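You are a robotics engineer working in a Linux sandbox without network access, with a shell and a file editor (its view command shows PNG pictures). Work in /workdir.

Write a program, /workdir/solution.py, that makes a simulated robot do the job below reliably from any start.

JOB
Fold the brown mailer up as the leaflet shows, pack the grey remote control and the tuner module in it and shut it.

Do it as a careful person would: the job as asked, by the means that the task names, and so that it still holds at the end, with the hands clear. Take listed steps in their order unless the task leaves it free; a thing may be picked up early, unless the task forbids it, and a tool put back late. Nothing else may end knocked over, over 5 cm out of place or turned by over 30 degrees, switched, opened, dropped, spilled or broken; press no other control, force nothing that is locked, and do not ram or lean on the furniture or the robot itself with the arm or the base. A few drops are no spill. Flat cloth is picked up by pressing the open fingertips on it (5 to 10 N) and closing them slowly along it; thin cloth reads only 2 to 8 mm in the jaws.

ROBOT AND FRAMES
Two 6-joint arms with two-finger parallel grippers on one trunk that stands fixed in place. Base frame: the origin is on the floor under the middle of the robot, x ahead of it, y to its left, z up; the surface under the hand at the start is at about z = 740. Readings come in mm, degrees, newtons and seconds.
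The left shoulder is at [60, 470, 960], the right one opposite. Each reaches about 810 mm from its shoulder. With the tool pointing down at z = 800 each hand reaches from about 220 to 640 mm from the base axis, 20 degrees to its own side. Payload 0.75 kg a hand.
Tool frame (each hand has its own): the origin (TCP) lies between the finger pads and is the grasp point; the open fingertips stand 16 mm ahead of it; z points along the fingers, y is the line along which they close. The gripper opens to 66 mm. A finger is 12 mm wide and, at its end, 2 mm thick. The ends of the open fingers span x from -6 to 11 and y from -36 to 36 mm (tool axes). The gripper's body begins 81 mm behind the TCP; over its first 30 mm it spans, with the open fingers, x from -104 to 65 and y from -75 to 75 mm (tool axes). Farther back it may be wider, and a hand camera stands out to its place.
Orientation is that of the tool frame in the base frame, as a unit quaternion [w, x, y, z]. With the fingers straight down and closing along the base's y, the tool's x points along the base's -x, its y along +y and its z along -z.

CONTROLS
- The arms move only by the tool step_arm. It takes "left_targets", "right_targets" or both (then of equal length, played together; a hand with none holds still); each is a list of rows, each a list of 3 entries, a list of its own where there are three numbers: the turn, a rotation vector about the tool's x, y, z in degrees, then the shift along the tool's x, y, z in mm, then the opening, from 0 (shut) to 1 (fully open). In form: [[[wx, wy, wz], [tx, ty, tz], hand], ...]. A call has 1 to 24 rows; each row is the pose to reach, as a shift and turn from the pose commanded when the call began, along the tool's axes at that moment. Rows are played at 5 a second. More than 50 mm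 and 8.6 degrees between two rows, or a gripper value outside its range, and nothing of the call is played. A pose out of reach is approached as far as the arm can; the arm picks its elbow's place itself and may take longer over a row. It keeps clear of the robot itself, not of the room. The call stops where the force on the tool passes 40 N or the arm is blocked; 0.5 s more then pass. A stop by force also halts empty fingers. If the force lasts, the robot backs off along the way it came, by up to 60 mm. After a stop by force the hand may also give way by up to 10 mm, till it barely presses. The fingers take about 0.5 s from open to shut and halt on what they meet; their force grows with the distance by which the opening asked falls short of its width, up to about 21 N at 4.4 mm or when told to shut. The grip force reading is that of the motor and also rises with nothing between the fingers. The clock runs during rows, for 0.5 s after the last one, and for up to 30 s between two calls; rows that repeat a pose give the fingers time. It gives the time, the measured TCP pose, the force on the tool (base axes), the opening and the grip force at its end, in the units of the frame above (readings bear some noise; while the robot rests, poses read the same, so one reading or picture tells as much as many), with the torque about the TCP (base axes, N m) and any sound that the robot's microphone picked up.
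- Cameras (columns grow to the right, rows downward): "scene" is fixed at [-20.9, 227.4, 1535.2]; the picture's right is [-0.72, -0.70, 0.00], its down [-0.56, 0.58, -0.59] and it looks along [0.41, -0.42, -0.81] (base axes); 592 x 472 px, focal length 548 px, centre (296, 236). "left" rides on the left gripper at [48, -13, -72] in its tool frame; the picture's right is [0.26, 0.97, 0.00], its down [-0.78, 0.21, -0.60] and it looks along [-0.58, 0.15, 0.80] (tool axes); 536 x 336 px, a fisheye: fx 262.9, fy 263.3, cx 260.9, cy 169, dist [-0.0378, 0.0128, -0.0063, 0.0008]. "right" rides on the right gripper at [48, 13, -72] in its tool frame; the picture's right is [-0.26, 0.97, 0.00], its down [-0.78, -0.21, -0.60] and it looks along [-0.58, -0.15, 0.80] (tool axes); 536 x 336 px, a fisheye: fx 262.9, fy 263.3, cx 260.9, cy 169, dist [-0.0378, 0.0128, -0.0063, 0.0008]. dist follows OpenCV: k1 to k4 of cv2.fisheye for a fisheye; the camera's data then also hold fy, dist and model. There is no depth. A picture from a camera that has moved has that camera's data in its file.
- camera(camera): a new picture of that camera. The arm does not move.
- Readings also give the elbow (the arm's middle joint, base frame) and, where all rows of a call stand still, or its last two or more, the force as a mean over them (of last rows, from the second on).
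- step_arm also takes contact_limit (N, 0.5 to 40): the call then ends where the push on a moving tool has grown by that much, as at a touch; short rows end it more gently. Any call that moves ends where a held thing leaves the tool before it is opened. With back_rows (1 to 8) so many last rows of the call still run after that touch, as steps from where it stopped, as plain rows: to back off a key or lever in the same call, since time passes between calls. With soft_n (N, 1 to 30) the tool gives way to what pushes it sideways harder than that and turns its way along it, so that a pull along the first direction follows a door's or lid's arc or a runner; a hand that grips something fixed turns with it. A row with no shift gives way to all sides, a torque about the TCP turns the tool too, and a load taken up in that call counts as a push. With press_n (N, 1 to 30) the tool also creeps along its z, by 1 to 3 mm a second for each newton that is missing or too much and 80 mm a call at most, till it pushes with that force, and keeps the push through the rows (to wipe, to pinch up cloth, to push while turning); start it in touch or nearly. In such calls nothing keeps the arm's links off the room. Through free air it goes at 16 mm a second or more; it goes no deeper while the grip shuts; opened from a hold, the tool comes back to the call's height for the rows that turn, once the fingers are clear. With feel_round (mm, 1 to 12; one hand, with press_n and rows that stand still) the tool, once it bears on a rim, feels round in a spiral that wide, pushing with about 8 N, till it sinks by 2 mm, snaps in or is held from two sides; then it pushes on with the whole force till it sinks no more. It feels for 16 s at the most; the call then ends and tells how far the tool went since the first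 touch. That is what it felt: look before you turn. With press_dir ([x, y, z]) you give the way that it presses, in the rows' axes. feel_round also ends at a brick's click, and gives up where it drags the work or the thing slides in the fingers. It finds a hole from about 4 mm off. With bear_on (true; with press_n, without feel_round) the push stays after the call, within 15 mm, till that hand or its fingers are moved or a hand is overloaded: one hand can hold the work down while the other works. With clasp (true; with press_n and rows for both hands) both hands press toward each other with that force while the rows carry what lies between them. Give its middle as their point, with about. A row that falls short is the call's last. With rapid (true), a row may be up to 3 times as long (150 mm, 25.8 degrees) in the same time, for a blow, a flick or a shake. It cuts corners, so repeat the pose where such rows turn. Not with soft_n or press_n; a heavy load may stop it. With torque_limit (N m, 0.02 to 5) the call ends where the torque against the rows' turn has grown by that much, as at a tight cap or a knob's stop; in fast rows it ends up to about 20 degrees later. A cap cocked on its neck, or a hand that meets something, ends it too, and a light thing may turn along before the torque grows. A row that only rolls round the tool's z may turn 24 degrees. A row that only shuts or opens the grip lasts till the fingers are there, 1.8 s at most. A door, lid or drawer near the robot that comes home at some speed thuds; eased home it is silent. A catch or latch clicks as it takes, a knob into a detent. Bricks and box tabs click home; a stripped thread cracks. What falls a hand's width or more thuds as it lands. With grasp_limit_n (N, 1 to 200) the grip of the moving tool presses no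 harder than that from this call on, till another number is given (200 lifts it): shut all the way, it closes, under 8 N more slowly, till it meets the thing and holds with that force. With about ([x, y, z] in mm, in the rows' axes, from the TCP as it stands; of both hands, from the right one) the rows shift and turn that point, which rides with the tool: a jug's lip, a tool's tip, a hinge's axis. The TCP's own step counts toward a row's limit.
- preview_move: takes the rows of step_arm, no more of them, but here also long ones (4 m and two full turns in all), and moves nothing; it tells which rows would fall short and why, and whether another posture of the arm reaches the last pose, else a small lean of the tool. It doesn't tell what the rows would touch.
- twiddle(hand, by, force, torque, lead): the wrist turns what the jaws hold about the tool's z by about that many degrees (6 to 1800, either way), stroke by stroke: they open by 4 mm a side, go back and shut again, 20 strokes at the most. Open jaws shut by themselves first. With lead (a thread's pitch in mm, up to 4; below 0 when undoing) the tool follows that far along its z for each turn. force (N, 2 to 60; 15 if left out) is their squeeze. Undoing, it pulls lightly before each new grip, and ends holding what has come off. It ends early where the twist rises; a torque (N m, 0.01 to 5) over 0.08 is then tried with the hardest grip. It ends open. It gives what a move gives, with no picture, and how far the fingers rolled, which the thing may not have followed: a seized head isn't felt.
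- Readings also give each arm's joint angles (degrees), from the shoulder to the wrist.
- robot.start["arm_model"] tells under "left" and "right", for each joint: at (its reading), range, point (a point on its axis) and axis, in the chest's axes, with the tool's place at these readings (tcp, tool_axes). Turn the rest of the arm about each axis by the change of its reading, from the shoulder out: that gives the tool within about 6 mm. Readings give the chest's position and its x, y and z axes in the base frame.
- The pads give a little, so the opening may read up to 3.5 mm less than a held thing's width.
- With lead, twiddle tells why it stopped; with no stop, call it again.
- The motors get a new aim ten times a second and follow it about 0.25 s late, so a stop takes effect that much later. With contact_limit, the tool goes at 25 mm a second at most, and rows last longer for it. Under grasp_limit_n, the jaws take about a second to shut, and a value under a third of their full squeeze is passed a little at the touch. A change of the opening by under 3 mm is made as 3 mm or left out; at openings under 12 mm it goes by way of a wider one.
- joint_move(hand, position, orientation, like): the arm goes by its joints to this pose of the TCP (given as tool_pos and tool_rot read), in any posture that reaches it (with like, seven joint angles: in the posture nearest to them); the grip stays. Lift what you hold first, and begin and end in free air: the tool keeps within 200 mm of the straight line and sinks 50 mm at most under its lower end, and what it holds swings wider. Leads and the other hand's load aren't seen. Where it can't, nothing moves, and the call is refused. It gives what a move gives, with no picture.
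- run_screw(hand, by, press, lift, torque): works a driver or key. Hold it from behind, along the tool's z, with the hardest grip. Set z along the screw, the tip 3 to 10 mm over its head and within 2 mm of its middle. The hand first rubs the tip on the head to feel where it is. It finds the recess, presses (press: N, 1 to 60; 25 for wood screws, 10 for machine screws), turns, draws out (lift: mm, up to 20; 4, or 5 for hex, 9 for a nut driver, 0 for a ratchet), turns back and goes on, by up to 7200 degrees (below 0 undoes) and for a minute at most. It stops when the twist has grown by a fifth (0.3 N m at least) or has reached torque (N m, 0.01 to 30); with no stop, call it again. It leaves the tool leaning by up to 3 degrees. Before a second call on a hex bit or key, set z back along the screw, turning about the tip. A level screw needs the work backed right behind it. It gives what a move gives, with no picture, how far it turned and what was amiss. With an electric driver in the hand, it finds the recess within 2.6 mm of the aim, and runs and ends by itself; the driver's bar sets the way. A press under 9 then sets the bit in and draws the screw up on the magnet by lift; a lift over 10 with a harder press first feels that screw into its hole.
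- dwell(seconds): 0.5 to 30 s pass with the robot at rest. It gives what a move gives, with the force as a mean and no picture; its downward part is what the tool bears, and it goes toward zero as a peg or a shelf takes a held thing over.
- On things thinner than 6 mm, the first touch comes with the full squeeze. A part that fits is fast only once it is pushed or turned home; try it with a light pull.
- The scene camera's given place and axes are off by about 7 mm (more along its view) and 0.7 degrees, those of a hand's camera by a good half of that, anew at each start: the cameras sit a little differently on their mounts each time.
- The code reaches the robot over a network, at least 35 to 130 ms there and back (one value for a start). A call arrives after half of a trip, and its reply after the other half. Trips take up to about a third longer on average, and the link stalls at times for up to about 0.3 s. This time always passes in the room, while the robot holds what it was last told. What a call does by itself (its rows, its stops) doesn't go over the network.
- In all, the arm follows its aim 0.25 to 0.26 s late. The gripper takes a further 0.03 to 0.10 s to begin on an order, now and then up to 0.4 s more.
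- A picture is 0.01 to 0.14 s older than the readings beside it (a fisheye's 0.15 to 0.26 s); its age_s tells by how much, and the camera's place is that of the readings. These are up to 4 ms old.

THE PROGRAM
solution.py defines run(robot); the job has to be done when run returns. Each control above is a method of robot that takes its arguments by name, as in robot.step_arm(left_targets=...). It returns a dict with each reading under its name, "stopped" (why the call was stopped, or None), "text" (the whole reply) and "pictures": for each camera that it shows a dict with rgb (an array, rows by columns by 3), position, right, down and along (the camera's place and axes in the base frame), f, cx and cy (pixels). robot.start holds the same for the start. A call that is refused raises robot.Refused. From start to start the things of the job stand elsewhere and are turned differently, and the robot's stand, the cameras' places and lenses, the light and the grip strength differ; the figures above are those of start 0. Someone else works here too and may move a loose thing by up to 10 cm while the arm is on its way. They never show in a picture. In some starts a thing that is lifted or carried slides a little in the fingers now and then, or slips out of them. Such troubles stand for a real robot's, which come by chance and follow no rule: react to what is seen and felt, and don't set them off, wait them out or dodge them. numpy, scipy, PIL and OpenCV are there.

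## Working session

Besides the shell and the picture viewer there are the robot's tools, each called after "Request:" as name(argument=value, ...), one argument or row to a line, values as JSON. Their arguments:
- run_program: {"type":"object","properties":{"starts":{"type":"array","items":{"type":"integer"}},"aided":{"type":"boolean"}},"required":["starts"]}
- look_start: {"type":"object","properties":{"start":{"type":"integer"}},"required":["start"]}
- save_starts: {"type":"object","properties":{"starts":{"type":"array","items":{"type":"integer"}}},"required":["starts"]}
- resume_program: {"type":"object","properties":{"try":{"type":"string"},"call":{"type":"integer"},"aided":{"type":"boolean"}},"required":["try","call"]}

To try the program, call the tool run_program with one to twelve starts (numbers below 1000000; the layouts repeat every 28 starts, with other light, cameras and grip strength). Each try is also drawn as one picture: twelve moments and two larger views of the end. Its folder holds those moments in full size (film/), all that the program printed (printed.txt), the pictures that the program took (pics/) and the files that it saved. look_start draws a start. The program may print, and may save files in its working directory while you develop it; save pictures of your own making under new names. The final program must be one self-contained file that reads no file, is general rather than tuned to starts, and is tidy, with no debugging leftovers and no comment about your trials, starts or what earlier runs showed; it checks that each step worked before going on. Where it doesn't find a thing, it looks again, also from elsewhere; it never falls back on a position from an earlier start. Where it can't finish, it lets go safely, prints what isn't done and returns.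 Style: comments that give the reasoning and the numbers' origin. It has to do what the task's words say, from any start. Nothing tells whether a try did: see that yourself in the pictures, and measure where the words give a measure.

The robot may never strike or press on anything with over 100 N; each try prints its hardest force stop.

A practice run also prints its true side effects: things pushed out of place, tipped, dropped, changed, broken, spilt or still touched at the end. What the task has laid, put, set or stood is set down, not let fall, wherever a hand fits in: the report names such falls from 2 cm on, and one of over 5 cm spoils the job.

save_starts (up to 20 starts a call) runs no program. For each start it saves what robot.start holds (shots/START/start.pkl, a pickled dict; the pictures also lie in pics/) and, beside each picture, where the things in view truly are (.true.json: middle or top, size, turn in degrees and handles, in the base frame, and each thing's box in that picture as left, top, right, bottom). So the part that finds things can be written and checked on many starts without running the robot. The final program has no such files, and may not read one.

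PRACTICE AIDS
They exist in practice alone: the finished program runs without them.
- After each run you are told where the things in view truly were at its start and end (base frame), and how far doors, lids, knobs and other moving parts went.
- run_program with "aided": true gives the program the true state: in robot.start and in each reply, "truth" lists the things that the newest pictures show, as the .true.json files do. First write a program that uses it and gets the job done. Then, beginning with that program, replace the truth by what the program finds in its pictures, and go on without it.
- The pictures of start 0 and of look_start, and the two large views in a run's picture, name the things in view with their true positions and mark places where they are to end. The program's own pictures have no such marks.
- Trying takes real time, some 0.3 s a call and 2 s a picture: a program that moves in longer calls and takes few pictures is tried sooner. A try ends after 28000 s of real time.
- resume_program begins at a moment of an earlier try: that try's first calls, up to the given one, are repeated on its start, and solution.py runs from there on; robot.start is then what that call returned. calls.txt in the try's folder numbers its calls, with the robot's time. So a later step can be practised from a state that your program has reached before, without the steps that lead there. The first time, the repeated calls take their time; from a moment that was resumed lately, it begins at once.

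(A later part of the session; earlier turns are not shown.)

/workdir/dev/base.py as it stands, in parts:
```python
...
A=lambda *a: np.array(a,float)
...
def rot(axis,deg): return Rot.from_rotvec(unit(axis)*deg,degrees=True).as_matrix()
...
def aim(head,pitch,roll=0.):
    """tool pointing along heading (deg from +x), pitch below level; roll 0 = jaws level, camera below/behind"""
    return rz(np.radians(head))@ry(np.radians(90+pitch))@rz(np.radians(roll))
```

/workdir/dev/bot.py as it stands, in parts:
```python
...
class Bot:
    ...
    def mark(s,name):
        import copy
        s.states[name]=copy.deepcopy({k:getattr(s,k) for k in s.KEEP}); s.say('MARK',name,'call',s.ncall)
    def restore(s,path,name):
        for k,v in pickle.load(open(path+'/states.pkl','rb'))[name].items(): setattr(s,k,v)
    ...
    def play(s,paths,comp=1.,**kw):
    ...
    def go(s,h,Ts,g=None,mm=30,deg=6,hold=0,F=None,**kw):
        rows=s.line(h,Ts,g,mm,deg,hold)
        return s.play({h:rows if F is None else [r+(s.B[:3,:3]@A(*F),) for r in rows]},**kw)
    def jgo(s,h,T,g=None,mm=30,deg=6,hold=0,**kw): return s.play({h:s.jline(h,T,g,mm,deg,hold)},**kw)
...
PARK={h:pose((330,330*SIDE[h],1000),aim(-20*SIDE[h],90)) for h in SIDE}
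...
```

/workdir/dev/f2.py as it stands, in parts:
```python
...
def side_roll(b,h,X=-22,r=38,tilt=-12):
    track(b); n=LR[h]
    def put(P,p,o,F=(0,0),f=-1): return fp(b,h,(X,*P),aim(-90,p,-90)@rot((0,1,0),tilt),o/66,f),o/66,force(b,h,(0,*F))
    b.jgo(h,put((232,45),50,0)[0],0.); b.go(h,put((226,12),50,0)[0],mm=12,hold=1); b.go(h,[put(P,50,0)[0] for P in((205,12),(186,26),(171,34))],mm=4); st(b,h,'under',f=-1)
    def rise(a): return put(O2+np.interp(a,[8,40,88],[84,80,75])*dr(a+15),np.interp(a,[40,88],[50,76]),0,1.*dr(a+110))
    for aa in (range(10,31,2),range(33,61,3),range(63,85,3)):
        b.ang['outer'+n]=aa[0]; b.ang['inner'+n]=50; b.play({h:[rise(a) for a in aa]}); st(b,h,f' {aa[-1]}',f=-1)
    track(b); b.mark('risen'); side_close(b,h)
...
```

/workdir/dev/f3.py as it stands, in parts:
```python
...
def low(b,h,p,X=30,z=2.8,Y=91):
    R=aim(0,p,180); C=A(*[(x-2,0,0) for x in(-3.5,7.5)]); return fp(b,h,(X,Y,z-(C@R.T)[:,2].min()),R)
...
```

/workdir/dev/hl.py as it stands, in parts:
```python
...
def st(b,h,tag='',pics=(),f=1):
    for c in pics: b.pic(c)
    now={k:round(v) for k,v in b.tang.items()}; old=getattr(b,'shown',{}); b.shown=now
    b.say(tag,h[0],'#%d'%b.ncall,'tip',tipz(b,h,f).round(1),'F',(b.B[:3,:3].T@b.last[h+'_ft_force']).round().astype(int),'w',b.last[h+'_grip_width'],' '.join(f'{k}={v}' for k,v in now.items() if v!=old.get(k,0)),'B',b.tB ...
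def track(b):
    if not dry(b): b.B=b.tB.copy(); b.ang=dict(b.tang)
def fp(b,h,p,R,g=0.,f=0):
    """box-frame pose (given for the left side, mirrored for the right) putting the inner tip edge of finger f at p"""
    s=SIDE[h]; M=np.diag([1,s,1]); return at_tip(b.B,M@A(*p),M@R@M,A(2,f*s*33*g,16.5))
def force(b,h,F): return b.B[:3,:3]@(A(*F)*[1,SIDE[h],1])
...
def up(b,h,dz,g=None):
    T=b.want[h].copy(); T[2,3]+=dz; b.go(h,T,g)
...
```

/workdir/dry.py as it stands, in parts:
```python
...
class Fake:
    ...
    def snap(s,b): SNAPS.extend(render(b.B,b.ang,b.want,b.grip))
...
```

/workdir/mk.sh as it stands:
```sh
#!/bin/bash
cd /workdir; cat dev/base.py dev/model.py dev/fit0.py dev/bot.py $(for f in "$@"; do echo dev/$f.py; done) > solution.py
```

```bash
cd /workdir; cat dev/hl.py dev/f1.py dev/f2.py dev/f3.py dev/m.py
```

```text
def cs(a): return np.cos(np.radians(a)),np.sin(np.radians(a))
OTHER={'left':'right','right':'left'}; LR={'left':'L','right':'R'}
def dry(b): return type(b.r).__name__=='Fake'
def snap(b):
    if dry(b): b.r.snap(b)
def tipz(b,h,f=1):
    return xf(inv(b.B)@b.tool(h),A(2,f*SIDE[h]*(b.last[h+'_grip_width']/2+1),16.5))*[1,SIDE[h],1]
def st(b,h,tag='',pics=(),f=1):
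    for c in pics: b.pic(c)
    now={k:round(v) for k,v in b.tang.items()}; old=getattr(b,'shown',{}); b.shown=now
    b.say(tag,h[0],'#%d'%b.ncall,'tip',tipz(b,h,f).round(1),'F',(b.B[:3,:3].T@b.last[h+'_ft_force']).round().astype(int),'w',b.last[h+'_grip_width'],' '.join(f'{k}={v}' for k,v in now.items() if v!=old.get(k,0)),'B',b.tB[:2,3].round(),round(np.degrees(np.arctan2(b.tB[1,0],b.tB[0,0]))))
def track(b):
    if not dry(b): b.B=b.tB.copy(); b.ang=dict(b.tang)
def fp(b,h,p,R,g=0.,f=0):
    """box-frame pose (given for the left side, mirrored for the right) putting the inner tip edge of finger f at p"""
    s=SIDE[h]; M=np.diag([1,s,1]); return at_tip(b.B,M@A(*p),M@R@M,A(2,f*s*33*g,16.5))
def force(b,h,F): return b.B[:3,:3]@(A(*F)*[1,SIDE[h],1])
def lowest(R,f):
    C=A(*[(x-2,f*y,0) for x in(-3.5,7.5) for y in(0,2)]); return -(C@R.T)[:,2].min()
def up(b,h,dz,g=None):
    T=b.want[h].copy(); T[2,3]+=dz; b.go(h,T,g)
def park(b,h): up(b,h,80); b.jgo(h,PARK[h])
def hold_down(b,h,p,R=aim(-90,60,0),F=18,g=0.):
    b.jgo(h,fp(b,h,(p[0],p[1],p[2]+80),R),g)
    b.go(h,fp(b,h,(p[0],p[1],p[2]+6),R),mm=15)
    T=fp(b,h,p,R); b.play({h:[(T,g,A(0,0,-F*k)) for k in (.2,.4,.7,1)]}); st(b,h,'hold',f=0)
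def let_go(b,h):
    b.play({h:[(b.want[h],b.grip[h],A(0,0,-12*k)) for k in (.6,.3,0)]}); up(b,h,80)
def scoop(b,h,edge,d,L,R,f=1,F=4,top=55,hold=18,back=.5):
    """friction lift of a flap of length L; returns P(a,z): finger pose a inward of the hinge"""
    d=A(*d,0); e=A(*edge,lowest(R,f)); n=np.cross(d,(0,0,1))
    P=lambda a,z,g=1.,lean=0,tilt=0: fp(b,h,e+d*(a+L)+A(0,0,z),rot(d,lean)@rot(n,tilt)@R,g,f)
    ff=lambda a: force(b,h,(d*cs(a)[0]-A(0,0,cs(a)[1]))*F*.7)
    b.jgo(h,P(-L-6,80),1.); b.go(h,P(-L-6,6),mm=15); b.go(h,[P(-L-6,-.5),P(-L-1,-.5)],mm=2); st(b,h,'scoop',f=f)
    o=OTHER[h]; brace=lambda k:(b.want[o],b.grip[o],A(0,0,-hold)-ff(0)*k*back)
    b.play({h:[(P(-L+2,-.5),0.,ff(0)*k) for k in(.3,.6,1)],o:[brace(k) for k in(.3,.6,1)]},grasp_limit_n=F); st(b,h,' shut',f=f)
    for aa in (range(1,13),range(13,22),range(22,37,2),range(39,top+1,3)):
        b.play({h:[(P(-L*cs(a)[0]+2,L*cs(a)[1]),0.,ff(a)) for a in aa]}); st(b,h,f" {aa[-1]} {b.last[h+'_grasp_force']}",f=f)
    c,s=cs(top); b.play({h:[(P(-L*c-a,L*s+z),1.,ff(top)*k) for a,z,k in((0,2,.5),(5,6,0))],o:[brace(.5),brace(0)]},grasp_limit_n=200)
    b.go(h,P(-L-6,L*s+6),mm=15); st(b,h,' off',[h],f=f)
    return P
def fold(b,h,P,L,r,a1,g=.8,lean=0,tilt=0):
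    b.go(h,[P(-L-6,8,g,0,tilt),P(-L+5,9,g,0,tilt)],g,mm=10); st(b,h,' under')
    def Q(a):
        c,s=cs(a); q=np.interp(a,[10,45],[L-5,r]); return P(-q*c-1.4*s,q*s-1.4*c,g,lean*np.clip((a-40)/70,0,1),tilt*np.clip((140-a)/60,0,1))
    b.go(h,[Q(a) for a in range(20,61,10)],mm=10); st(b,h,' up'); b.go(h,[Q(a) for a in range(70,91,10)],mm=10); st(b,h,' up')
    b.go(h,[Q(a) for a in range(100,a1+1,10)],mm=10,hold=2); st(b,h,' folded',[h])
def flap(b,h,edge,d,L,R,f):
    d=A(*d,0); e=A(*edge,lowest(R,f)); n=np.cross(d,(0,0,1))
    return lambda a,z,g=1.,lean=0,tilt=0: fp(b,h,e+d*(a+L)+A(0,0,z),rot(d,lean)@rot(n,tilt)@R,g,f)
def scoop(b,h,edge,d,L,R,f,F,stages):
    P=flap(b,h,edge,d,L,R,f); d=A(*d,0); o=OTHER[h]
    ff=lambda a: force(b,h,(d*cs(a)[0]-A(0,0,cs(a)[1]))*F*.75)
    b.jgo(h,P(-L-7,80),1.); b.go(h,P(-L-7,5),mm=15); b.go(h,[P(-L-7,-1.5),P(-L-2,-1.5)],mm=2)
    brace=lambda k:(b.want[o],b.grip[o],A(0,0,-12)-ff(0)*k*max(0,1-4/F))
    b.play({h:[(P(-L,-1.5),0.,ff(0)*k) for k in(.3,.6,1)],o:[brace(k) for k in(.3,.6,1)]},grasp_limit_n=F); st(b,h,'shut',f=f)
    for aa in stages:
        b.play({h:[(P(-L*cs(a)[0],L*cs(a)[1]),0.,ff(a)) for a in aa]}); st(b,h,f" {aa[-1]} {b.last[h+'_grasp_force']}",f=f)
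    top=aa[-1]; c,s=cs(top); b.play({h:[(P(-L*c-a,L*s+z),1.,ff(top)*k) for a,z,k in((0,1,.5),(5,3,0))],o:[brace(.5),brace(0)]},grasp_limit_n=200)
    b.go(h,P(-L-7,L*s+3),mm=15); st(b,h,' off',[h],f=f)
    return P
def front_wall(b,h):
    scoop(b,h,(-117.5,40),(1,0),61,aim(0,84,90),-1,9,[range(1,15),range(15,29)]); track(b)
    P=flap(b,h,(-117.5,30),(1,0),61,aim(0,84,90),-1)
    b.go(h,P(-68,-.5),mm=10,hold=1); b.go(h,P(-57,-.5),mm=4); st(b,h,' under',f=-1)
    def Q(a):
        c,s=cs(a); q=np.interp(a,[0,50],[58,50]); k=np.clip((a-30)/70,0,1); m=np.interp(a,[0,30,90,160],[1,1.6,2.5,4])
        return P(-q*c-1.4*s,max(q*s-1.4*c,0),np.interp(a,[60,120],[1,.5]),-20*k,-6*k),np.interp(a,[60,120],[1,.5]),force(b,h,A(m*(s if a>90 else 1),0,m*min(c,0)))
    for aa in(range(3,31,3),range(35,91,5),range(95,146,5)):
        b.ang['front']=aa[0]; b.play({h:[Q(a) for a in aa]}); st(b,h,f' {aa[-1]}',f=-1)
    b.ang['front']=85; b.play({h:[Q(a)[:2] for a in range(135,69,-10)]}); up(b,h,70); st(b,h,'front',[h])
def front_ear(b,h,roll=90):
    b.ang['front']=76; track(b); th=b.ang['front']; W=turn_about((-56.4,0,1.4),(0,1,0),th); u,v=41,38
    def E(a,du=0):
        T=W@turn_about((0,90,1.4),(1,0,0),a)@pose((-56.4-u-du,90+v,1.4),aim(0,0,roll)); return fp(b,h,T[:3,3],T[:3,:3])
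    e=b.ang.get('fear'+LR[h],0)
    b.jgo(h,E(e,60),.5); b.go(h,E(e),mm=15,hold=1); b.go(h,E(e),0.,hold=2); st(b,h,'pinch',f=0); b.ang['fear'+LR[h]]=85
    b.go(h,[E(a) for a in np.linspace(e,90,16)[1:]],deg=8); st(b,h,' ear',f=0)
    b.go(h,[E(a) for a in range(97,156,7)],deg=8,hold=1); st(b,h,' ear',[h],f=0)
    b.go(h,[E(a) for a in range(146,80,-7)],deg=8); b.go(h,E(83),.3,hold=1); b.go(h,E(83,50)); st(b,h,'fear',[h],f=0)
def back_ear(b,h):
    track(b); P=scoop(b,h,(82,143),(0,-1),53,aim(-90,80,-90),1,4,[range(1,22),range(23,55,2)])
    fold(b,h,P,53,42,160,tilt=15); b.ang['bear'+LR[h]]=85
    b.go(h,[P(10,45,.8),P(-10,70,.8),P(-10,110,.8)]); st(b,h,'bear',[h])
def back_wall(b,h):
    u,v=34,44; r=np.hypot(u,v); e0=np.degrees(np.arctan2(v,u)); o=OTHER[h]
    def G(a,lean):
        c,s=cs(a+e0); R=aim(0,90-lean,180); return fp(b,h,A(56.4+r*c,90,1.4+r*s)+8*R[:,2],R)
    track(b); T=G(0,0); T[2,3]+=60; b.jgo(h,T,.4)
    b.go(h,G(0,-8),.4,mm=15,hold=1); b.go(h,G(0,-8),0.,hold=2); st(b,h,'pinch',f=0)
    def row(a):
        c,s=cs(a+e0); m=np.interp(a,[0,8,40,55,90],[0,2,2.5,3.5,3.5])
        return G(a,np.interp(a,[0,45,90],[-8,28,28])),0.,force(b,h,(-m*s,0,m*c))
    for aa in (range(2,23,2),range(24,47,2),range(49,68,3),range(70,92,3)):
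        b.ang['back']=aa[3]; b.play({h:[row(a) for a in aa]}); st(b,h,f'swing {aa[-1]}',f=0)
    b.ang['back']=90
def prop(b,h):
    track(b); R=aim(-90,45,180); P=lambda y,z,x=0:fp(b,h,(59+x,y,z),R,1.,1 if R[0,1]>0 else -1)
    b.jgo(h,P(170,100,14),1.); b.go(h,[P(100,25,14),P(68,12,14)],mm=15); b.go(h,P(68,9,0),mm=4,hold=1); st(b,h,'prop',f=0)
    b.play({h:[(P(68,5),1.,A(0,0,-12*k)) for k in (.2,.4,.7,1)]}); st(b,h,'prop',[h,OTHER[h]],f=0); snap(b)
HR=aim(-90,60,180)
def walls(b):
    hold_down(b,'left',(35,55,4),HR,F=12); track(b); h='right'
    front_wall(b,h); b.mark('front'); front_ear(b,h); back_ear(b,h); b.jgo(h,PARK[h]); b.mark('rears')
def walls2(b):
    b.ang.update(b.tang); h='right'
    let_go(b,'left'); track(b); hold_down(b,'left',(-5,42,4),aim(-90,60,180),F=12); back_wall(b,h); b.mark('swing')
    let_go(b,'left'); b.go('left',fp(b,'left',(-5,170,110),HR)); st(b,h,'alone',['left'],f=0); prop(b,'left')
    b.play({h:[(b.want[h],.3)]*3}); st(b,h,'open',f=0); b.go(h,b.want[h]@pose((0,0,-60))); st(b,h,'away',[h,'scene'],f=0); b.mark('back')
def dr(a): return A(*cs(a))
O2=A(93.3,1.4)
def side_scoop(b,h,N=9,top=44):
    track(b); scoop(b,h,(-3,221),(0,-1),60,aim(-90,82,-90),1,N,[range(1,22),range(22,top+1,1)]); b.ang["inner"+LR[h]]=32; track(b)
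def side_roll(b,h,X=-22,r=38,tilt=-12):
    track(b); n=LR[h]
    def put(P,p,o,F=(0,0),f=-1): return fp(b,h,(X,*P),aim(-90,p,-90)@rot((0,1,0),tilt),o/66,f),o/66,force(b,h,(0,*F))
    b.jgo(h,put((232,45),50,0)[0],0.); b.go(h,put((226,12),50,0)[0],mm=12,hold=1); b.go(h,[put(P,50,0)[0] for P in((205,12),(186,26),(171,34))],mm=4); st(b,h,'under',f=-1)
    def rise(a): return put(O2+np.interp(a,[8,40,88],[84,80,75])*dr(a+15),np.interp(a,[40,88],[50,76]),0,1.*dr(a+110))
    for aa in (range(10,31,2),range(33,61,3),range(63,85,3)):
        b.ang['outer'+n]=aa[0]; b.ang['inner'+n]=50; b.play({h:[rise(a) for a in aa]}); st(b,h,f' {aa[-1]}',f=-1)
    track(b); b.mark('risen'); side_close(b,h)
def side_close(b,h,X=-22,tilt=-12):
    n=LR[h]
    def put(P,p,o,F=(0,0),f=-1): return fp(b,h,(X,*P),aim(-90,p,-90)@rot((0,1,0),tilt),o/66,f),o/66,force(b,h,(0,*F))
    def two(Y,z,p,yb=94.5,F=(0,0)): return put((Y,z),p,np.clip((yb-Y)/cs(p)[1],0,66),F)
    b.play({h:[two(85,74,p,y,(-2,0)) for p,y in((76,87),(76,92),(74,100),(70,104),(66,104))]}); st(b,h,' open',f=-1)
    for zz in (range(73,68,-1),range(68,63,-1),range(63,58,-1),range(58,53,-1),range(53,49,-1)):
        b.play({h:[two(np.interp(z,[50,56,63,69,73.5],[77,79,80,81.5,85]),z,np.interp(z,[50,64],[80,66]),np.interp(z,[62,68],[95,104]),(-2.5,np.interp(z,[68,73],[-7,-3]))) for z in zz]}); st(b,h,f' z{zz[-1]}',[h],f=-1)
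    b.mark('topped')
    b.play({h:[two(Y,z,p,95) for Y,z,p in((74,46,83),(68,43,86),(64,38,90),(62,32,90),(62,28,90),(62,28,90))]}); st(b,h,'low')
    for YY in ((66,69,72,75,78),(80,82,83.5,85,86,86)):
        b.play({h:[two(Y,30,90,95) for Y in YY]}); st(b,h,f'Y {YY[-1]} {b.last[h+"_grasp_force"]}')
    b.play({h:[two(86.5,30,90,95)]*3}); st(b,h,'shut',[h]); b.mark('pinched')
    b.go(h,b.want[h],.5,hold=3); st(b,h,'open',[h]); up(b,h,50); st(b,h,'up'); b.mark('clicked')
def ear(b,h,end):
    track(b); P=scoop(b,h,(82*end,143),(0,-1),53,aim(-90,80,-90),1,4,[range(1,22),range(23,55,2)])
    fold(b,h,P,53,42,160,tilt=15*(end>0)); b.ang[('bear' if end>0 else 'fear')+LR[h]]=85
    b.go(h,[P(10,45,.8),P(-10,70,.8),P(-10,110,.8)]); st(b,h,'ear')
def lift(b,h,end,top=54):
    u,v=(36,36) if end>0 else (30,38); wall='back' if end>0 else 'front'
    def G(a):
        R=aim(0,96 if end>0 else 64,0); T=turn_about((56.4*end,0,1.4),(0,-end,0),a)@pose(A((56.4+u)*end,91,1.4+v)+10*R[:,2],R); return fp(b,h,T[:3,3],T[:3,:3])
    track(b); T=G(0); T[2,3]+=60; b.jgo(h,T,.4)
    b.go(h,G(0),.4,mm=15,hold=1); b.go(h,G(0),0.,hold=2,grasp_limit_n=200); st(b,h,'pinch',f=0)
    for aa in (range(3,top//2+1,3),range(top//2+3,top+1,3)):
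        b.ang[wall]=aa[-1]-5; b.play({h:[(G(a),0.) for a in aa]}); st(b,h,f'lift {aa[-1]}',f=0)
    b.ang[wall]=15; b.play({h:[(G(a),0.) for a in range(top,top-21,-5)]}); st(b,h,'back',f=0); b.go(h,b.want[h],.3,hold=2); up(b,h,70); st(b,h,'lifted',f=0)
def front_up(b,h):
    track(b); P=flap(b,h,(-117.5,44),(1,0),61,aim(0,84,-90),1)
    b.jgo(h,P(-68,80),1.); b.go(h,P(-68,4),mm=15,hold=1); b.go(h,P(-55,4),mm=4); st(b,h,' under',f=1)
    def Q(a,q=None,g=1.):
        c,s=cs(a); q=q or np.interp(a,[0,50],[56,46]); k=np.clip((a-30)/60,0,1); m=np.interp(a,[0,30,90],[1,1.6,2.5])
        return P(-q*c-1.4*s,max(q*s-1.4*c,0),g,-15*k,-6*k),g,force(b,h,A(m*g,0,0))
    for aa in(range(6,31,3),range(35,61,5),range(65,91,5)):
        b.ang['front']=aa[0]; b.play({h:[Q(a) for a in aa]}); st(b,h,f' {aa[-1]}',f=1)
    b.ang['front']=90; b.play({h:[Q(90,q,g) for q,g in((43,.8),(40,.6),(38,.4),(36,.2),(36,.04))]+[(Q(90,36,.04)[0],0.)]*2}); st(b,h,'front',[h],f=1)
def low(b,h,p,X=30,z=2.8,Y=91):
    R=aim(0,p,180); C=A(*[(x-2,0,0) for x in(-3.5,7.5)]); return fp(b,h,(X,Y,z-(C@R.T)[:,2].min()),R)
def jig(b,o,X=26,g=.4):
    track(b); b.jgo(o,low(b,o,52,X-40,100),g); b.go(o,[low(b,o,48,X-16,35),low(b,o,44,X-3,9)],mm=12,hold=1); st(b,o,'above',[o],f=0)
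    b.go(o,low(b,o,44,X,2),mm=3,hold=1); b.play({o:[(low(b,o,44,X),g,A(0,0,-14*k)) for k in(.2,.4,.7,1)]}); st(b,o,'jig',[o],f=0)
def push_lid(b,h,top=96,r=200):
    track(b); R=aim(-68,28,-90); f=1 if R[2,1]<0 else -1; a0=b.ang['back']
    def G(a,d=16):
        W=turn_about((56.4,0,1.4),(0,-1,0),a); k=np.clip((a-a0)/(90-a0),0,1)
        return fp(b,h,xf(W,(56.4+r+d*.33,78.5-d*.82,-d*.47)),aim(-68-4*k,28,-90+80*k),1.,f)
    T=G(a0-3,-25); T[2,3]+=60; b.jgo(h,T,1.); T=G(a0-3,16); Tb=T.copy(); Tb[:3,3]+=force(b,h,(0,35,0)); b.go(h,[Tb,T],mm=12); st(b,h,'under',[h],f=f)
    for aa in (np.arange(a0,45,3),np.arange(46,75,3),np.linspace(76,top,9)):
        b.ang['back']=aa[len(aa)//2]; b.play({h:[(G(a,np.interp(a,[a0,a0+20],[16,32])),1.) for a in aa]}); st(b,h,f'lid {aa[-1]:.0f}',f=f)
    b.ang['back']=87; return G
def prep(b):
    hold_down(b,'right',(0,42,4),HR,F=12); h='left'; ear(b,h,1); ear(b,h,-1); side_scoop(b,h); up(b,h,80); b.jgo(h,PARK[h]); let_go(b,'right'); b.jgo('right',PARK['right']); track(b)
    hold_down(b,'left',(0,42,4),HR,F=12); h='right'
    ear(b,h,1); ear(b,h,-1); b.mark('ears'); side_scoop(b,h); up(b,h,80); b.mark('prep')
def walls1(b):
    h,o='right','left'; lift(b,h,1); lift(b,h,-1); b.mark('lifted')
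    let_go(b,o); track(b); hold_down(b,o,(22,40,4),aim(-90,66,180),F=12); front_up(b,h); b.mark('front')
def walls2(b):
    h,o='right','left'; let_go(b,o); st(b,h,'alone',f=0); jig(b,o)
    b.go(h,b.want[h],.3,hold=2); up(b,h,70); st(b,h,'away',[h],f=0); b.mark('jig'); snap(b)
def walls3(b):
    h,o='right','left'; G=push_lid(b,h); st(b,o,'lid',[o,h],f=0); b.mark('lid')
    b.play({o:[(b.want[o],0.,A(0,0,-10))]*3},grasp_limit_n=200); st(b,o,'shut',f=0)
    b.go(h,[G(86,32),G(86,-25)],mm=10); st(b,h,'away',[h,o,'scene']); b.mark('both'); snap(b)
def main(b):
    b.restore('/workdir/runs/054_start10','clicked'); b.ang.update(b.tang); h='right'; track(b)
    def put(P,p,o,F=(0,0),f=1): return fp(b,h,(-22,*P),aim(-90,p,-90)@rot((0,1,0),-12),o/66,f),o/66,force(b,h,(0,*F))
    b.go(h,put((89,80),90,0)[0],0.,hold=3); b.go(h,put((89,69),90,0)[0],0.,mm=4,hold=1); st(b,h,'over')
    for F in (3,6,10,15,20):
        b.play({h:[put((89,65),90,0,(0,-F))]*2}); st(b,h,f'F {F}')
    up(b,h,30); st(b,h,'up',[h]); b.mark('seated')
    o='left'; b.go(o,b.want[o],.4,hold=2); b.go(o,[low(b,o,48,10,35),low(b,o,52,-14,100)],mm=12); st(b,o,'free',[o,'scene']); b.mark('free')
```

```bash
cd /workdir; cat dry.py clear.py dv.py dev/fit0.py; ls runs | tail -5; ls runs/055_start10 runs/055_start10/pics
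```

```text
"""Kinematic stand-in for the robot: checks row limits and joint limits of a script before a real try."""
from dv import *
import runpy
CHECK=os.environ.get('CHECK','1')=='1'; SNAPS=[]
class Refused(Exception): pass
class Fake:
    Refused=Refused
    def __init__(s,start):
        s.start=start; s.r=dict(start); s.T={h:read_pose(start,h) for h in SIDE}; s.q={h:joints(start,h) for h in SIDE}; s.n=0
    def step_arm(s,left_targets=None,right_targets=None,**k):
        s.n+=1
        for h,rows in(('left',left_targets),('right',right_targets)):
            if rows is None: continue
            assert len(rows)<=24; prev=np.eye(4)
            for i,(w,t,g) in enumerate(rows):
                D=pose(t,fromvec(w)); E=inv(prev)@D; prev=D
                assert np.linalg.norm(E[:3,3])<=50 and np.linalg.norm(rotvec(E[:3,:3]))<=8.6,(s.n,h,i,E[:3,3],rotvec(E[:3,:3]))
                q=ik(h,s.T[h]@D,s.q[h]); assert margin(q)>0,('limit',s.n,h,i,q); assert abs(q-s.q[h]).max()<60,('jump',s.n,h,q,s.q[h]); s.q[h]=q
            s.T[h]=T=s.T[h]@D; x=Rot.from_matrix(T[:3,:3]).as_quat()
            s.r=dict(s.r); s.r[h+'_tool_pos']=T[:3,3].tolist(); s.r[h+'_tool_rot']=x[[3,0,1,2]].tolist(); s.r[h+'_joint angles']=np.insert(s.q[h],2,0).tolist(); s.r[h+'_grip_width']=66*g
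        return s.r
    def check(s,b,plan):
        if not CHECK: return
        n=len(next(iter(plan.values()))); worst={}
        for i in sorted(set(list(range(0,n,2))+[n-1])):
            Ts=dict(b.want); gs=dict(b.grip)
            for h in plan: Ts[h]=plan[h][i][2]; gs[h]=plan[h][i][1]
            for k,v in clearances(b.B,b.ang,Ts,gs,list(plan)).items():
                if v<worst.get(k,(1e9,))[0]: worst[k]=(v,i)
        bad=[f'{a}/{c}:{v:.0f}@{i}' for (a,c),(v,i) in worst.items() if v<(15 if a=='l' or c=='deck' else 5) and not(a[1:]=='root' and 'ear' in c)]
        m=min(margin(e[3]) for p in plan.values() for e in p)
        import inspect; fr=[f'{f.function}:{f.lineno}' for f in inspect.stack() if f.function not in('check','play','go','jgo','run','<module>')][:2]
        if bad or m<12: print(b.ncall,fr,n,' '.join(bad),f'margin {m:.0f}' if m<12 else '')
    def snap(s,b): SNAPS.extend(render(b.B,b.ang,b.want,b.grip))
    def camera(s,camera): return dict(stopped=None,text='',pictures=s.start['pictures'],truth=s.start.get('truth'))
    def dwell(s,seconds): return s.r
if __name__=='__main__':
    st=pickle.load(open(f'shots/{sys.argv[1]}/start_t.pkl','rb')); os.makedirs('/tmp/dry',exist_ok=True); os.chdir('/tmp/dry')
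    
    if len(sys.argv)>2: st=dict(pickle.load(open(rundir(int(sys.argv[2]))+"/states.pkl","rb"))[sys.argv[3]]["last"],pictures=st["pictures"],text="")
    f=Fake(st)
    try: runpy.run_path('/workdir/solution.py')['run'](f); print('dry ok',f.n,'calls')
    except Exception as e:
        import traceback; print([f"{x.name}:{x.lineno}" for x in traceback.extract_tb(e.__traceback__)][2:],repr(e))
    finally:
        if SNAPS: mosaic(SNAPS,'/workdir/v/b.png',3,1)
"""Rough gripper shape and clearances, for dry runs and overlays."""
def _box(x,y,z,step=6.):
    ax=[np.linspace(a,b,max(2,int((b-a)/step)+1)) for a,b in(x,y,z)]; G=np.stack(np.meshgrid(*ax,indexing='ij'),-1); m=np.zeros(G.shape[:3],bool)
    m[[0,-1]]=True; m[:,[0,-1]]=True; m[:,:,[0,-1]]=True; return G[m]
def _finger(z0,z1):
    out=[]
    for z in np.arange(z0,z1,-3.):
        yi=np.interp(-z,[-16.5,50,74],[0,7,8]); yo=np.interp(-z,[-16.5,20,40,74],[2,20,25,26]); xa=np.interp(-z,[-16.5,42,56],[-3,-25,-19]); xb=np.interp(-z,[-16.5,42,56],[8,26,20])
        out.append(_box((xa,xb),(yi,yo),(z,z+.01),4.))
    return np.concatenate(out)
FTIP,FROOT=_finger(16.5,-25),_finger(-25,-82)
BODY=np.concatenate([_box((-19,19),(-75,75),(-98,-81)),_box((-37,12),(-18,18),(-134,-87)),_box((-68,-37),(-12,12),(-134,-118)),
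    xf(pose((-87,0,-117),rot((0,1,0),25)),_box((-23,23),(-22,22),(-13,13))),_box((-30,38),(-30,30),(-225,-134),9)])
def shape(h,g):
    cam=np.concatenate([_box((44,65),(-13*SIDE[h]-13,-13*SIDE[h]+13),(-92,-70)),_box((20,46),(-13*SIDE[h]-6,-13*SIDE[h]+6),(-90,-84))])
    fs=lambda F:np.concatenate([(F+[0,33*g,0])*[1,s,1] for s in(1,-1)])
    return {'tip':fs(FTIP),'root':fs(FROOT),'body':np.concatenate([BODY,cam])}
def poly_dist(P,poly):
    poly=np.array(poly,float); a=poly; e=np.roll(poly,-1,0)-a; d=P[:,None,:2]-a; t=np.clip((d*e).sum(-1)/(e*e).sum(-1),0,1)
    r=np.linalg.norm(d-t[...,None]*e,axis=-1).min(1)
    cr=((a[:,1]>P[:,None,1])!=((a+e)[:,1]>P[:,None,1]))&(d[...,0]<e[:,0]*d[...,1]/np.where(e[:,1]==0,1e-9,e[:,1]))
    return np.hypot(np.where(cr.sum(1)%2,0,r),P[:,2])-1.4
def clearances(B,ang,Ts,gs,hands):
    from scipy.spatial import cKDTree
    T=panel_poses(B,ang); out={}; W={h:{k:xf(Ts[h],v) for k,v in shape(h,gs[h]).items()} for h in SIDE}
    for h in hands:
        for k,P in W[h].items():
            if k=='tip': continue
            out[h[0]+k,'table']=(P[:,2]-np.where(abs(P[:,1])>235,18,0)).min()-740; out[h[0]+k,'deck']=np.hypot(np.maximum(P[:,0]-185,0),np.maximum(P[:,2]-833,0)).min()
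            for n in PANELS:
                Q=xf(inv(T[n]),P); Q=Q[abs(Q[:,2])<15]
                if len(Q): out[h[0]+k,n]=poly_dist(Q,PANELS[n][3]).min()
    al={h:np.concatenate(list(W[h].values())) for h in SIDE}
    out['l','r']=cKDTree(al['left']).query(al['right'][::2],distance_upper_bound=60)[0].min()
    return out
def draw_shape(im,pic,C,T,h,g,scale=1):
    for k,P in shape(h,g).items():
        for u in project(pic,C,xf(T,P[::3])): cv2.circle(im,tuple(((u+.5)*scale).astype(int)),0,{'tip':(0,0,255),'root':(0,255,0),'body':(255,255,0)}[k],1)
def render(B,ang,Ts,gs,views=((200,25),(270,10),(180,85)),size=420,k=1.0,at=(0,0,70)):
    ims=[]; T=panel_poses(B,ang)
    for az,el in views:
        R=aim(az+180,el,0); R=np.c_[-R[:,1],R[:,0],R[:,2]]; c=xf(B,at); im=np.full((size,size,3),255,np.uint8); it=[]
        pr=lambda P:((P-c)@R)
        for n in PANELS:
            P=np.array(PANELS[n][3],float); Q=pr(xf(T[n],np.c_[P,0*P[:,0]])); it.append((Q[:,2].mean(),Q))
        for d,Q in sorted(it,key=lambda a:-a[0]): u=(Q[:,:2]*k+size/2).astype(np.int32); cv2.fillPoly(im,[u],(150,200,230)); cv2.polylines(im,[u],True,(40,70,120),1,cv2.LINE_AA)
        for h in SIDE:
            for kk,P in shape(h,gs[h]).items():
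                for u in (pr(xf(Ts[h],P[::2]))[:,:2]*k+size/2).astype(int): cv2.circle(im,tuple(u),0,(200,0,0) if h=='left' else (0,0,200),1)
        ims.append(im)
    return ims
import glob,sys,os,json
exec(open('/workdir/dev/base.py').read()); exec(open('/workdir/dev/model.py').read())
from tools import mosaic
def rundir(n=None):
    ds=sorted(glob.glob('/workdir/runs/*')); return ds[-1] if n is None else [d for d in ds if os.path.basename(d).startswith('%03d_'%n)][0]
def load(n=None): return pickle.load(open(rundir(n)+'/log.pkl','rb'))
exec(open('/workdir/dev/fit0.py').read())
exec(open('/workdir/dev/bot.py').read())
def sheet(n=None,cam=None,idx=None,crop=None,scale=1,cols=3,over=False,out='/workdir/v/a.png',calls=None):
    ims=[]
    P=[e for e in load(n) if e['kind']=='pic' and (cam is None or e['cam'] in cam) and (calls is None or e['ncall'] in calls)]
    for e in (P if idx is None else [P[i] for i in idx]):
        h=e['cam']; pic=e['r']['pictures'][h]; im=np.clip(pic['rgb'][...,::-1].astype(float)**.8*3.2,0,255).astype(np.uint8)
        if h=='scene' and crop is None: im=im[68:404,28:564]
        if over and h!='scene': im=overlay(pic,e['tool'][h]@mount(h,e['x'][h]),e['B'],e['tang'],im=im.copy())
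        if crop: im=im[crop[1]:crop[3],crop[0]:crop[2]]
        im=cv2.resize(im,None,fx=scale,fy=scale,interpolation=cv2.INTER_CUBIC if scale>1 else cv2.INTER_AREA); cv2.putText(im,f"{e['ncall']}{h[0]}",(3,14),0,.5,(0,255,255),1); ims.append(im)
    mosaic(ims,out,cols,1)
exec(open('/workdir/clear.py').read())
from scipy.ndimage import map_coordinates
def flat_outline(step=4.):
    polys={n:np.array(PANELS[n][3],np.float32) for n in PANELS}; P=[];N=[]
    for n,poly in polys.items():
        sg=np.sign(cv2.contourArea(poly,True))
        for a,b in zip(poly,np.roll(poly,-1,0)):
            L=np.linalg.norm(b-a)
            if L<3: continue
            t=(b-a)/L; nn=sg*A(t[1],-t[0]); k=max(1,int(L/step))
            for i in range(k):
                p=a+(b-a)*(i+.5)/k
                if all(cv2.pointPolygonTest(o,tuple(map(float,p+nn*d)),True)<-1 for o in polys.values() for d in(2,5)): P.append(p);N.append(nn)
    return np.array(P,float),np.array(N)
OUT,OUTN=flat_outline()
def brownness(rgb):
    f=cv2.GaussianBlur(rgb.astype(np.float32),(0,0),.7)
    return (f[...,0]-f[...,1])+0.0*(f[...,1]-f[...,2])
def flat_matches(pic,C,B,rad,mask=None):
    rgb=pic['rgb'].astype(np.float32); H,W=rgb.shape[:2]
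    P=xf(B,np.c_[OUT,np.full(len(OUT),CARD)]); Tn=np.c_[-OUTN[:,1],OUTN[:,0],0*OUTN[:,0]]@B[:3,:3].T; Nn=np.c_[OUTN,0*OUTN[:,0]]@B[:3,:3].T
    uv=project(pic,C,P); t=project(pic,C,P+Tn)-uv; o=project(pic,C,P+Nn)-uv
    n=np.c_[t[:,1],-t[:,0]]; n/=np.linalg.norm(n,axis=1,keepdims=True); n*=np.sign((n*o).sum(1))[:,None]
    ok=(uv[:,0]>3)&(uv[:,0]<W-4)&(uv[:,1]>3)&(uv[:,1]<H-4)&(((P-C[:3,3])@C[:3,2])>10)
    s=np.arange(-rad-4,rad+4.01,.5); Q=uv[:,None]+n[:,None]*s[None,:,None]
    S=np.stack([map_coordinates(rgb[...,c],[Q[...,1],Q[...,0]],order=1,mode='nearest') for c in range(3)],-1)
    R=S[...,0]; card=(S[...,0]-S[...,1]>0.06*S[...,0])&(S[...,1]-S[...,2]>.08*S[...,0])&(R>70)
    g=R[:,6:-10]-R[:,10:-6]; sc=g*card[:,2:-14]*(~card[:,13:-3]|(R[:,12:-4]<.6*R[:,2:-14]))
    if mask is not None:
        m=map_coordinates(mask.astype(np.uint8),[Q[...,1],Q[...,0]],order=0,cval=1)>0; sc=sc*~m[:,8:-8]
    k=np.argmax(sc*np.exp(-(s[8:-8]/rad)**2),1); i=np.arange(len(k)); ok&=sc[i,k]>15
    k=np.clip(k,1,g.shape[1]-2); den=g[i,k-1]-2*g[i,k]+g[i,k+1]; sub=np.clip(np.where(den<0,.5*(g[i,k-1]-g[i,k+1])/np.minimum(den,-1e-6),0),-1,1)
    d=s[8:-8][k]+.5*sub
    return P[ok],(uv+n*d[:,None])[ok],n[ok]
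def finger_mask(rgb):
    d=(cv2.GaussianBlur(rgb,(0,0),1).max(-1)<62).astype(np.uint8); d=cv2.morphologyEx(d,cv2.MORPH_OPEN,np.ones((7,7),np.uint8))
    return cv2.dilate(d,np.ones((9,9),np.uint8))>0
def fit_cam(pic,B,C0=None,rads=(40,30,20,12,8,5,3,3)):
    C0=cam_pose(pic) if C0 is None else C0; x=np.zeros(6); mask=finger_mask(pic['rgb'])
    mk=lambda x:C0@pose(x[:3],fromvec(x[3:]))
    for rad in rads:
        P,uv,n=flat_matches(pic,mk(x),B,rad,mask)
        f=lambda x:np.r_[((project(pic,mk(x),P)-uv)*n).sum(1),x[:3]/20*rad/3,x[3:]/6*rad/3]
        r=least_squares(f,x,loss='cauchy',f_scale=rad/5); x=r.x
    e=r.fun[:-6]; sd=np.sqrt(np.diag(inv(r.jac.T@r.jac)))*.5
    return mk(x),len(e),np.median(abs(e)),sd
051_start10
052_start10
053_start10
054_start10
055_start10
runs/055_start10:
calls.txt
film
film.png
log.pkl
pics
printed.txt
say.txt
solution.py
states.pkl

runs/055_start10/pics:
266_right.json
266_right.png
269_left.json
269_left.png
270_scene.json
270_scene.png
```

View /workdir/start0/pics/000_scene.png

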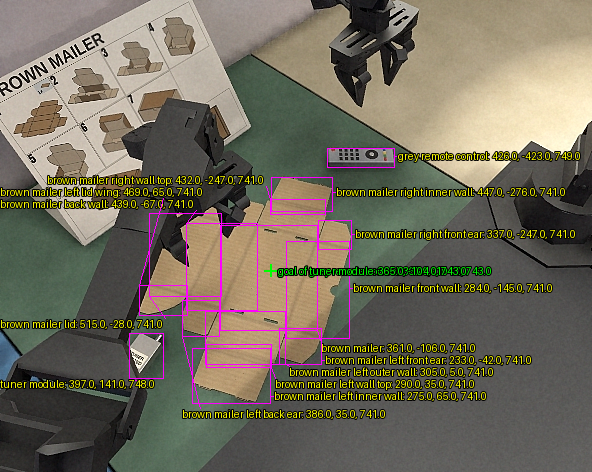

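View /workdir/runs/055_start10/pics/270_scene.png

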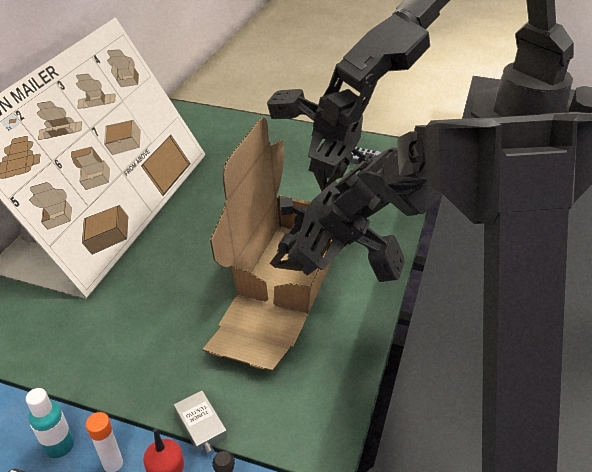

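View /workdir/runs/055_start10/pics/269_left.png

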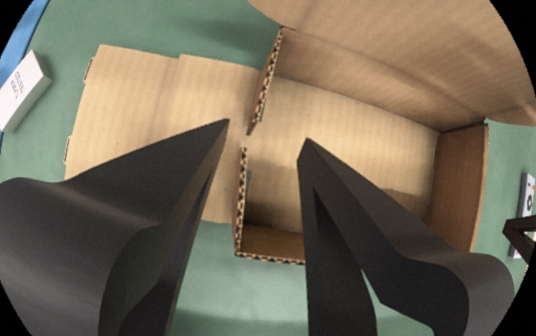

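```bash
cd /workdir; for r in 052 053 054 055; do echo == $r; cut -c1-170 runs/${r}_start10/say.txt; done
```

```text
== 052
over r #218 tip [-20.8  91.3  68.8] F [1 1 3] w 0.0 fearL=88 outerL=1 innerL=19 fearR=85 outerR=50 topR=48 innerR=69 front=85 back=83 lid=1 bearL=91 bearR=87 tuck=1 B [38
F 3 r #219 tip [-21.   89.6  66.4] F [ 0 -2 10] w 0.0 fearR=88 outerR=51 topR=49 innerR=70 bearR=91 B [384. -11.] -1
F 6 r #220 tip [-21.   89.1  66.4] F [ 3  4 14] w 0.0 fearR=89 outerR=52 bearR=92 B [384. -11.] -1
F 10 r #221 tip [-21.   89.4  66.3] F [ 2  0 16] w 0.0  B [384. -11.] -1
F 15 r #222 tip [-21.1  89.9  66.1] F [ 2 -1 23] w 0.0 fearR=88 outerR=51 B [384. -11.] -1
F 20 r #223 tip [-21.2  90.3  65.9] F [ 3 -1 28] w 0.0  B [384. -11.] -1
== 053
under r #189 tip [-22.  171.7  33.6] F [-1 -2 -4] w 0.0 fearL=90 outerL=2 innerL=19 fearR=84 outerR=8 topR=11 innerR=48 front=87 back=85 lid=1 bearL=92 bearR=87 tuck=1 B 
 30 r #190 tip [-21.  150.1  58.7] F [ 0 -4 -4] w 0.0 outerR=36 topR=7 innerR=33 back=84 B [383. -11.] -1
 60 r #191 tip [-24.7 111.8  76. ] F [-5 -6  3] w 0.0 fearR=87 outerR=72 topR=4 innerR=26 bearL=91 B [383. -12.] -1
 84 r #192 tip [-21.   87.2  74.1] F [ -7 -14   6] w 0.0 outerL=1 fearR=97 outerR=91 topR=14 innerR=30 bearL=93 bearR=94 B [384. -10.] 0
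MARK risen call 192
 open r #193 tip [-21.5  73.2  76.5] F [-5 -6  3] w 24.6 fearR=90 outerR=90 topR=27 innerR=45 bearL=92 bearR=90 B [384. -10.] -1
 z64 r #195 tip [-21.   74.9  64.9] F [-3 -6  8] w 21.0 topR=43 innerR=70 B [384. -10.] -1
 z58 r #197 tip [-20.9  75.6  59.5] F [-2 -7  7] w 19.0 topR=55 innerR=77 B [384. -10.] -1
 z53 r #199 tip [-21.8  75.7  53.3] F [-2 -7  6] w 18.2 topR=66 innerR=81 B [384. -10.] -1
STOP stopped in row 5 (right hand): the held thing left the tool; the commanded pose is now the measured one
 z48 r #201 tip [-24.3  76.6  45. ] F [-1 -2  1] w 17.4 fearR=89 outerR=89 topR=72 innerR=87 bearR=89 B [383. -10.] -1
MARK topped call 201
low r #202 tip [-22.   95.3  27.7] F [-3 -4  5] w 31.4 fearR=90 outerR=90 topR=68 innerR=82 bearR=90 B [383. -10.] -1
Y 78 1.5 r #203 tip [-22.   95.9  27.9] F [ 5  9 -4] w 16.5 fearL=89 fearR=89 outerR=89 topR=72 innerR=98 front=85 bearL=91 bearR=89 B [383. -10.] -1
STOP stopped in row 6 (right hand): the held thing left the tool; the commanded pose is now the measured one
Y 86 19.8 r #204 tip [-22.   95.7  28.2] F [-1 -2  0] w 8.4 fearR=90 outerR=90 topR=70 innerR=111 front=84 back=83 bearR=90 B [383. -11.] -1
shut r #206 tip [-22.7  96.3  28.1] F [4 9 0] w 9.0 topR=69 front=83 B [383. -12.] -1
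MARK pinched call 206
open r #208 tip [-22.8 108.3  28.3] F [ 5  9 -2] w 33.3 fearL=88 fearR=89 outerR=89 topR=62 innerR=99 bearR=89 B [383. -12.] -1
up r #209 tip [-23.2 110.5  77.4] F [ 0  0 -4] w 33.0 fearR=85 outerR=66 topR=40 innerR=65 bearL=90 bearR=87 B [384. -13.] -1
MARK clicked call 209
== 054
 open r #193 tip [-24.6  76.7  77.7] F [4 4 0] w 20.4 fearL=90 outerL=1 innerL=19 fearR=93 outerR=90 topR=22 innerR=43 front=87 back=84 lid=1 bearL=93 bearR=92 tuck=1 B [
 z69 r #195 tip [-26.   76.2  67.4] F [-1 -4  7] w 24.4 fearR=89 outerR=87 topR=48 innerR=54 bearL=92 bearR=89 B [383. -10.] -1
 z64 r #197 tip [-26.2  75.6  62.7] F [-2 -4  9] w 21.0 outerR=88 topR=63 innerR=55 B [383. -10.] -1
STOP stopped in row 5 (right hand): the held thing left the tool; the commanded pose is now the measured one
 z59 r #199 tip [-28.   76.4  54.8] F [1 0 2] w 17.4 fearR=90 outerR=90 topR=86 innerR=56 bearR=90 B [383. -10.] -2
 z54 r #201 tip [-28.4  75.2  49.4] F [-4 -6  6] w 18.2 outerR=89 topR=89 innerR=62 B [383. -10.] -2
 z50 r #203 tip [-28.6  74.7  45.4] F [-4 -8  5] w 18.2 outerR=90 innerR=66 B [383. -10.] -2
MARK topped call 203
low r #204 tip [-22.7  95.6  28.8] F [-3 -3  4] w 34.2 fearR=89 outerR=88 topR=87 innerR=61 bearR=89 B [384. -10.] -2
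Y 78 5.9 r #205 tip [-22.4  95.4  28.3] F [ 3  7 -1] w 18.8 fearL=89 outerR=89 topR=86 innerR=79 front=85 bearL=91 B [384. -10.] -2
STOP stopped in row 6 (right hand): the held thing left the tool; the commanded pose is now the measured one
Y 86 2.9 r #206 tip [-20.9  96.   30. ] F [2 3 1] w 9.2 fearR=90 outerR=90 topR=71 innerR=109 front=84 back=83 bearR=90 B [384. -11.] -1
shut r #208 tip [-22.3  96.6  29.9] F [-2 -1  0] w 9.2 topR=72 B [383. -12.] -1
MARK pinched call 208
open r #210 tip [-22.5 108.6  29.9] F [ 1  3 -1] w 33.3 topR=73 innerR=106 front=83 B [383. -12.] -1
up r #211 tip [-23.2 110.3  76.5] F [ 0  0 -4] w 33.3  B [383. -12.] -1
MARK clicked call 211
== 055
over r #213 tip [-21.7  90.5  68.6] F [1 1 2] w 0.0 fearL=89 outerL=1 innerL=19 fearR=90 outerR=90 topR=74 innerR=105 front=83 back=83 lid=1 bearL=91 bearR=90 tuck=1 B [3
F 3 r #214 tip [-21.9  90.1  66.4] F [-1 -3 12] w 0.0 topR=77 innerR=102 B [383. -12.] -1
F 6 r #215 tip [-22.   90.4  66.3] F [ 0 -3 13] w 0.0 topR=79 innerR=101 B [383. -12.] -1
SOUND heard click, click
TEXT ['heard: click, click']
F 10 r #216 tip [-22.   90.6  66.1] F [ 1 -4 18] w 0.0 topR=80 innerR=99 B [383. -12.] -1
F 15 r #217 tip [-22.1  90.8  66. ] F [ 2 -2 22] w 0.0 topR=81 B [383. -12.] -1
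F 20 r #218 tip [-22.1  90.8  65.8] F [ 2 -4 26] w 0.0 topR=83 innerR=96 B [383. -12.] -1
up r #220 tip [-23.9  91.2  90.6] F [ 1  0 -5] w 0.0 back=84 bearR=89 B [383. -12.] -1
MARK seated call 220
free l #224 tip [-13.8  79.   98.7] F [ 1 -1 -6] w 26.0 fearL=84 front=86 back=86 bearL=87 bearR=90 B [383. -12.] -1
MARK free call 224
```

```bash
cd /workdir; cat >> dev/f2.py <<'E'
def ridge(b,h,X=-22):
    def put(P,F=(0,0)): return fp(b,h,(X,*P),aim(-90,90,-90)@rot((0,1,0),-12),0,1),0.,force(b,h,(0,*F))
    track(b); b.go(h,put((89,80))[0],0.,hold=3); b.go(h,put((89,69))[0],0.,mm=4,hold=1); st(b,h,'over')
    b.play({h:[put((89,65),(0,-F)) for F in (3,6,9,12,15,18,20,20)]}); st(b,h,'pressed')
    up(b,h,30); st(b,h,'up',[h])
def straddle(b,o,X=18,g=.45,p=50):
    track(b); b.jgo(o,low(b,o,p+6,X-30,100,89),g); b.go(o,[low(b,o,p+3,X-12,40,89),low(b,o,p,X,9,89)],mm=12,hold=1); st(b,o,'above',[o],f=0)
    b.go(o,low(b,o,p,X,2,89),mm=3,hold=1); b.play({o:[(low(b,o,p,X,Y=89),g,A(0,0,-14*k)) for k in(.2,.4,.7,1)]}); st(b,o,'jig',f=0)
    b.play({o:[(b.want[o],0.,A(0,0,-12))]*3},grasp_limit_n=200); st(b,o,'shut',f=0)
E
cat > dev/m.py <<'E'
def main(b):
    b.restore('/workdir/runs/055_start10','free'); b.ang.update(b.tang); h,o='left','right'; track(b)
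    up(b,h,50); b.jgo(h,PARK[h]); up(b,o,40); straddle(b,o); b.mark('held'); snap(b)
    side_roll(b,h); ridge(b,h); b.mark('seated'); snap(b)
    up(b,h,60); b.go(o,b.want[o],.45,hold=2); b.go(o,[low(b,o,53,6,40,89),low(b,o,56,-12,110,89)],mm=12); st(b,o,'free',[o,'scene']); b.mark('free')
E
./mk.sh hl f1 f2 f3 m; python3 dry.py 10 55 free
```

```text
232 ['straddle:480', 'main:534'] 4 rroot/front:1@2 rbody/front:3@2 rbody/outerR:4@2 
233 ['straddle:480', 'main:534'] 4 rroot/front:2@0 rbody/front:4@0 rbody/outerR:5@0 
234 ['straddle:481', 'main:534'] 3 rroot/front:2@0 rroot/outerR:-1@0 rroot/topR:-0@0 rroot/innerR:0@0 rbody/front:4@0 rbody/outerR:5@0 
238 ['side_roll:458', 'main:535'] 11 lroot/innerL:1@0 
239 ['side_roll:458', 'main:535'] 10 lroot/innerL:-1@8 margin 6
240 ['side_roll:458', 'main:535'] 8 lroot/innerL:-1@7 margin 9
241 ['side_close:464', 'side_roll:459'] 5 lroot/innerL:-1@0 margin 12
242 ['side_close:466', 'side_roll:459'] 5 lroot/innerL:-1@0 margin 11
244 ['side_close:466', 'side_roll:459'] 5 lroot/innerL:-0@4 margin 10
246 ['side_close:466', 'side_roll:459'] 5 lroot/innerL:-1@4 margin 12
248 ['side_close:466', 'side_roll:459'] 5 lroot/innerL:-1@4 
250 ['side_close:466', 'side_roll:459'] 4 lroot/innerL:-1@3 
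252 ['side_close:468', 'side_roll:459'] 6 lroot/innerL:-1@4 lbody/tuck:3@4 lbody/innerL:3@4 
253 ['side_close:470', 'side_roll:459'] 5 lroot/innerL:-1@0 lbody/tuck:3@4 
254 ['side_close:470', 'side_roll:459'] 6 lroot/innerL:-1@2 lbody/tuck:3@4 
255 ['side_close:471', 'side_roll:459'] 3 lroot/innerL:-1@0 lbody/tuck:3@0 
257 ['side_close:472', 'side_roll:459'] 4 lroot/topL:3@0 lroot/innerL:-1@0 lbody/tuck:3@0 
259 ['up:359', 'side_close:472'] 2 lroot/innerL:-1@0 lbody/tuck:4@0 
260 ['ridge:475', 'main:535'] 4 lroot/innerL:-0@0 
261 ['ridge:475', 'main:535'] 4 lroot/innerL:-1@2 
262 ['ridge:476', 'main:535'] 8 lroot/innerL:-1@0 lbody/tuck:5@0 
263 ['up:359', 'ridge:477'] 3 lroot/innerL:-1@0 
266 ['main:536'] 3 rroot/front:2@0 rbody/front:4@0 rbody/outerR:5@0 
dry ok 35 calls
```

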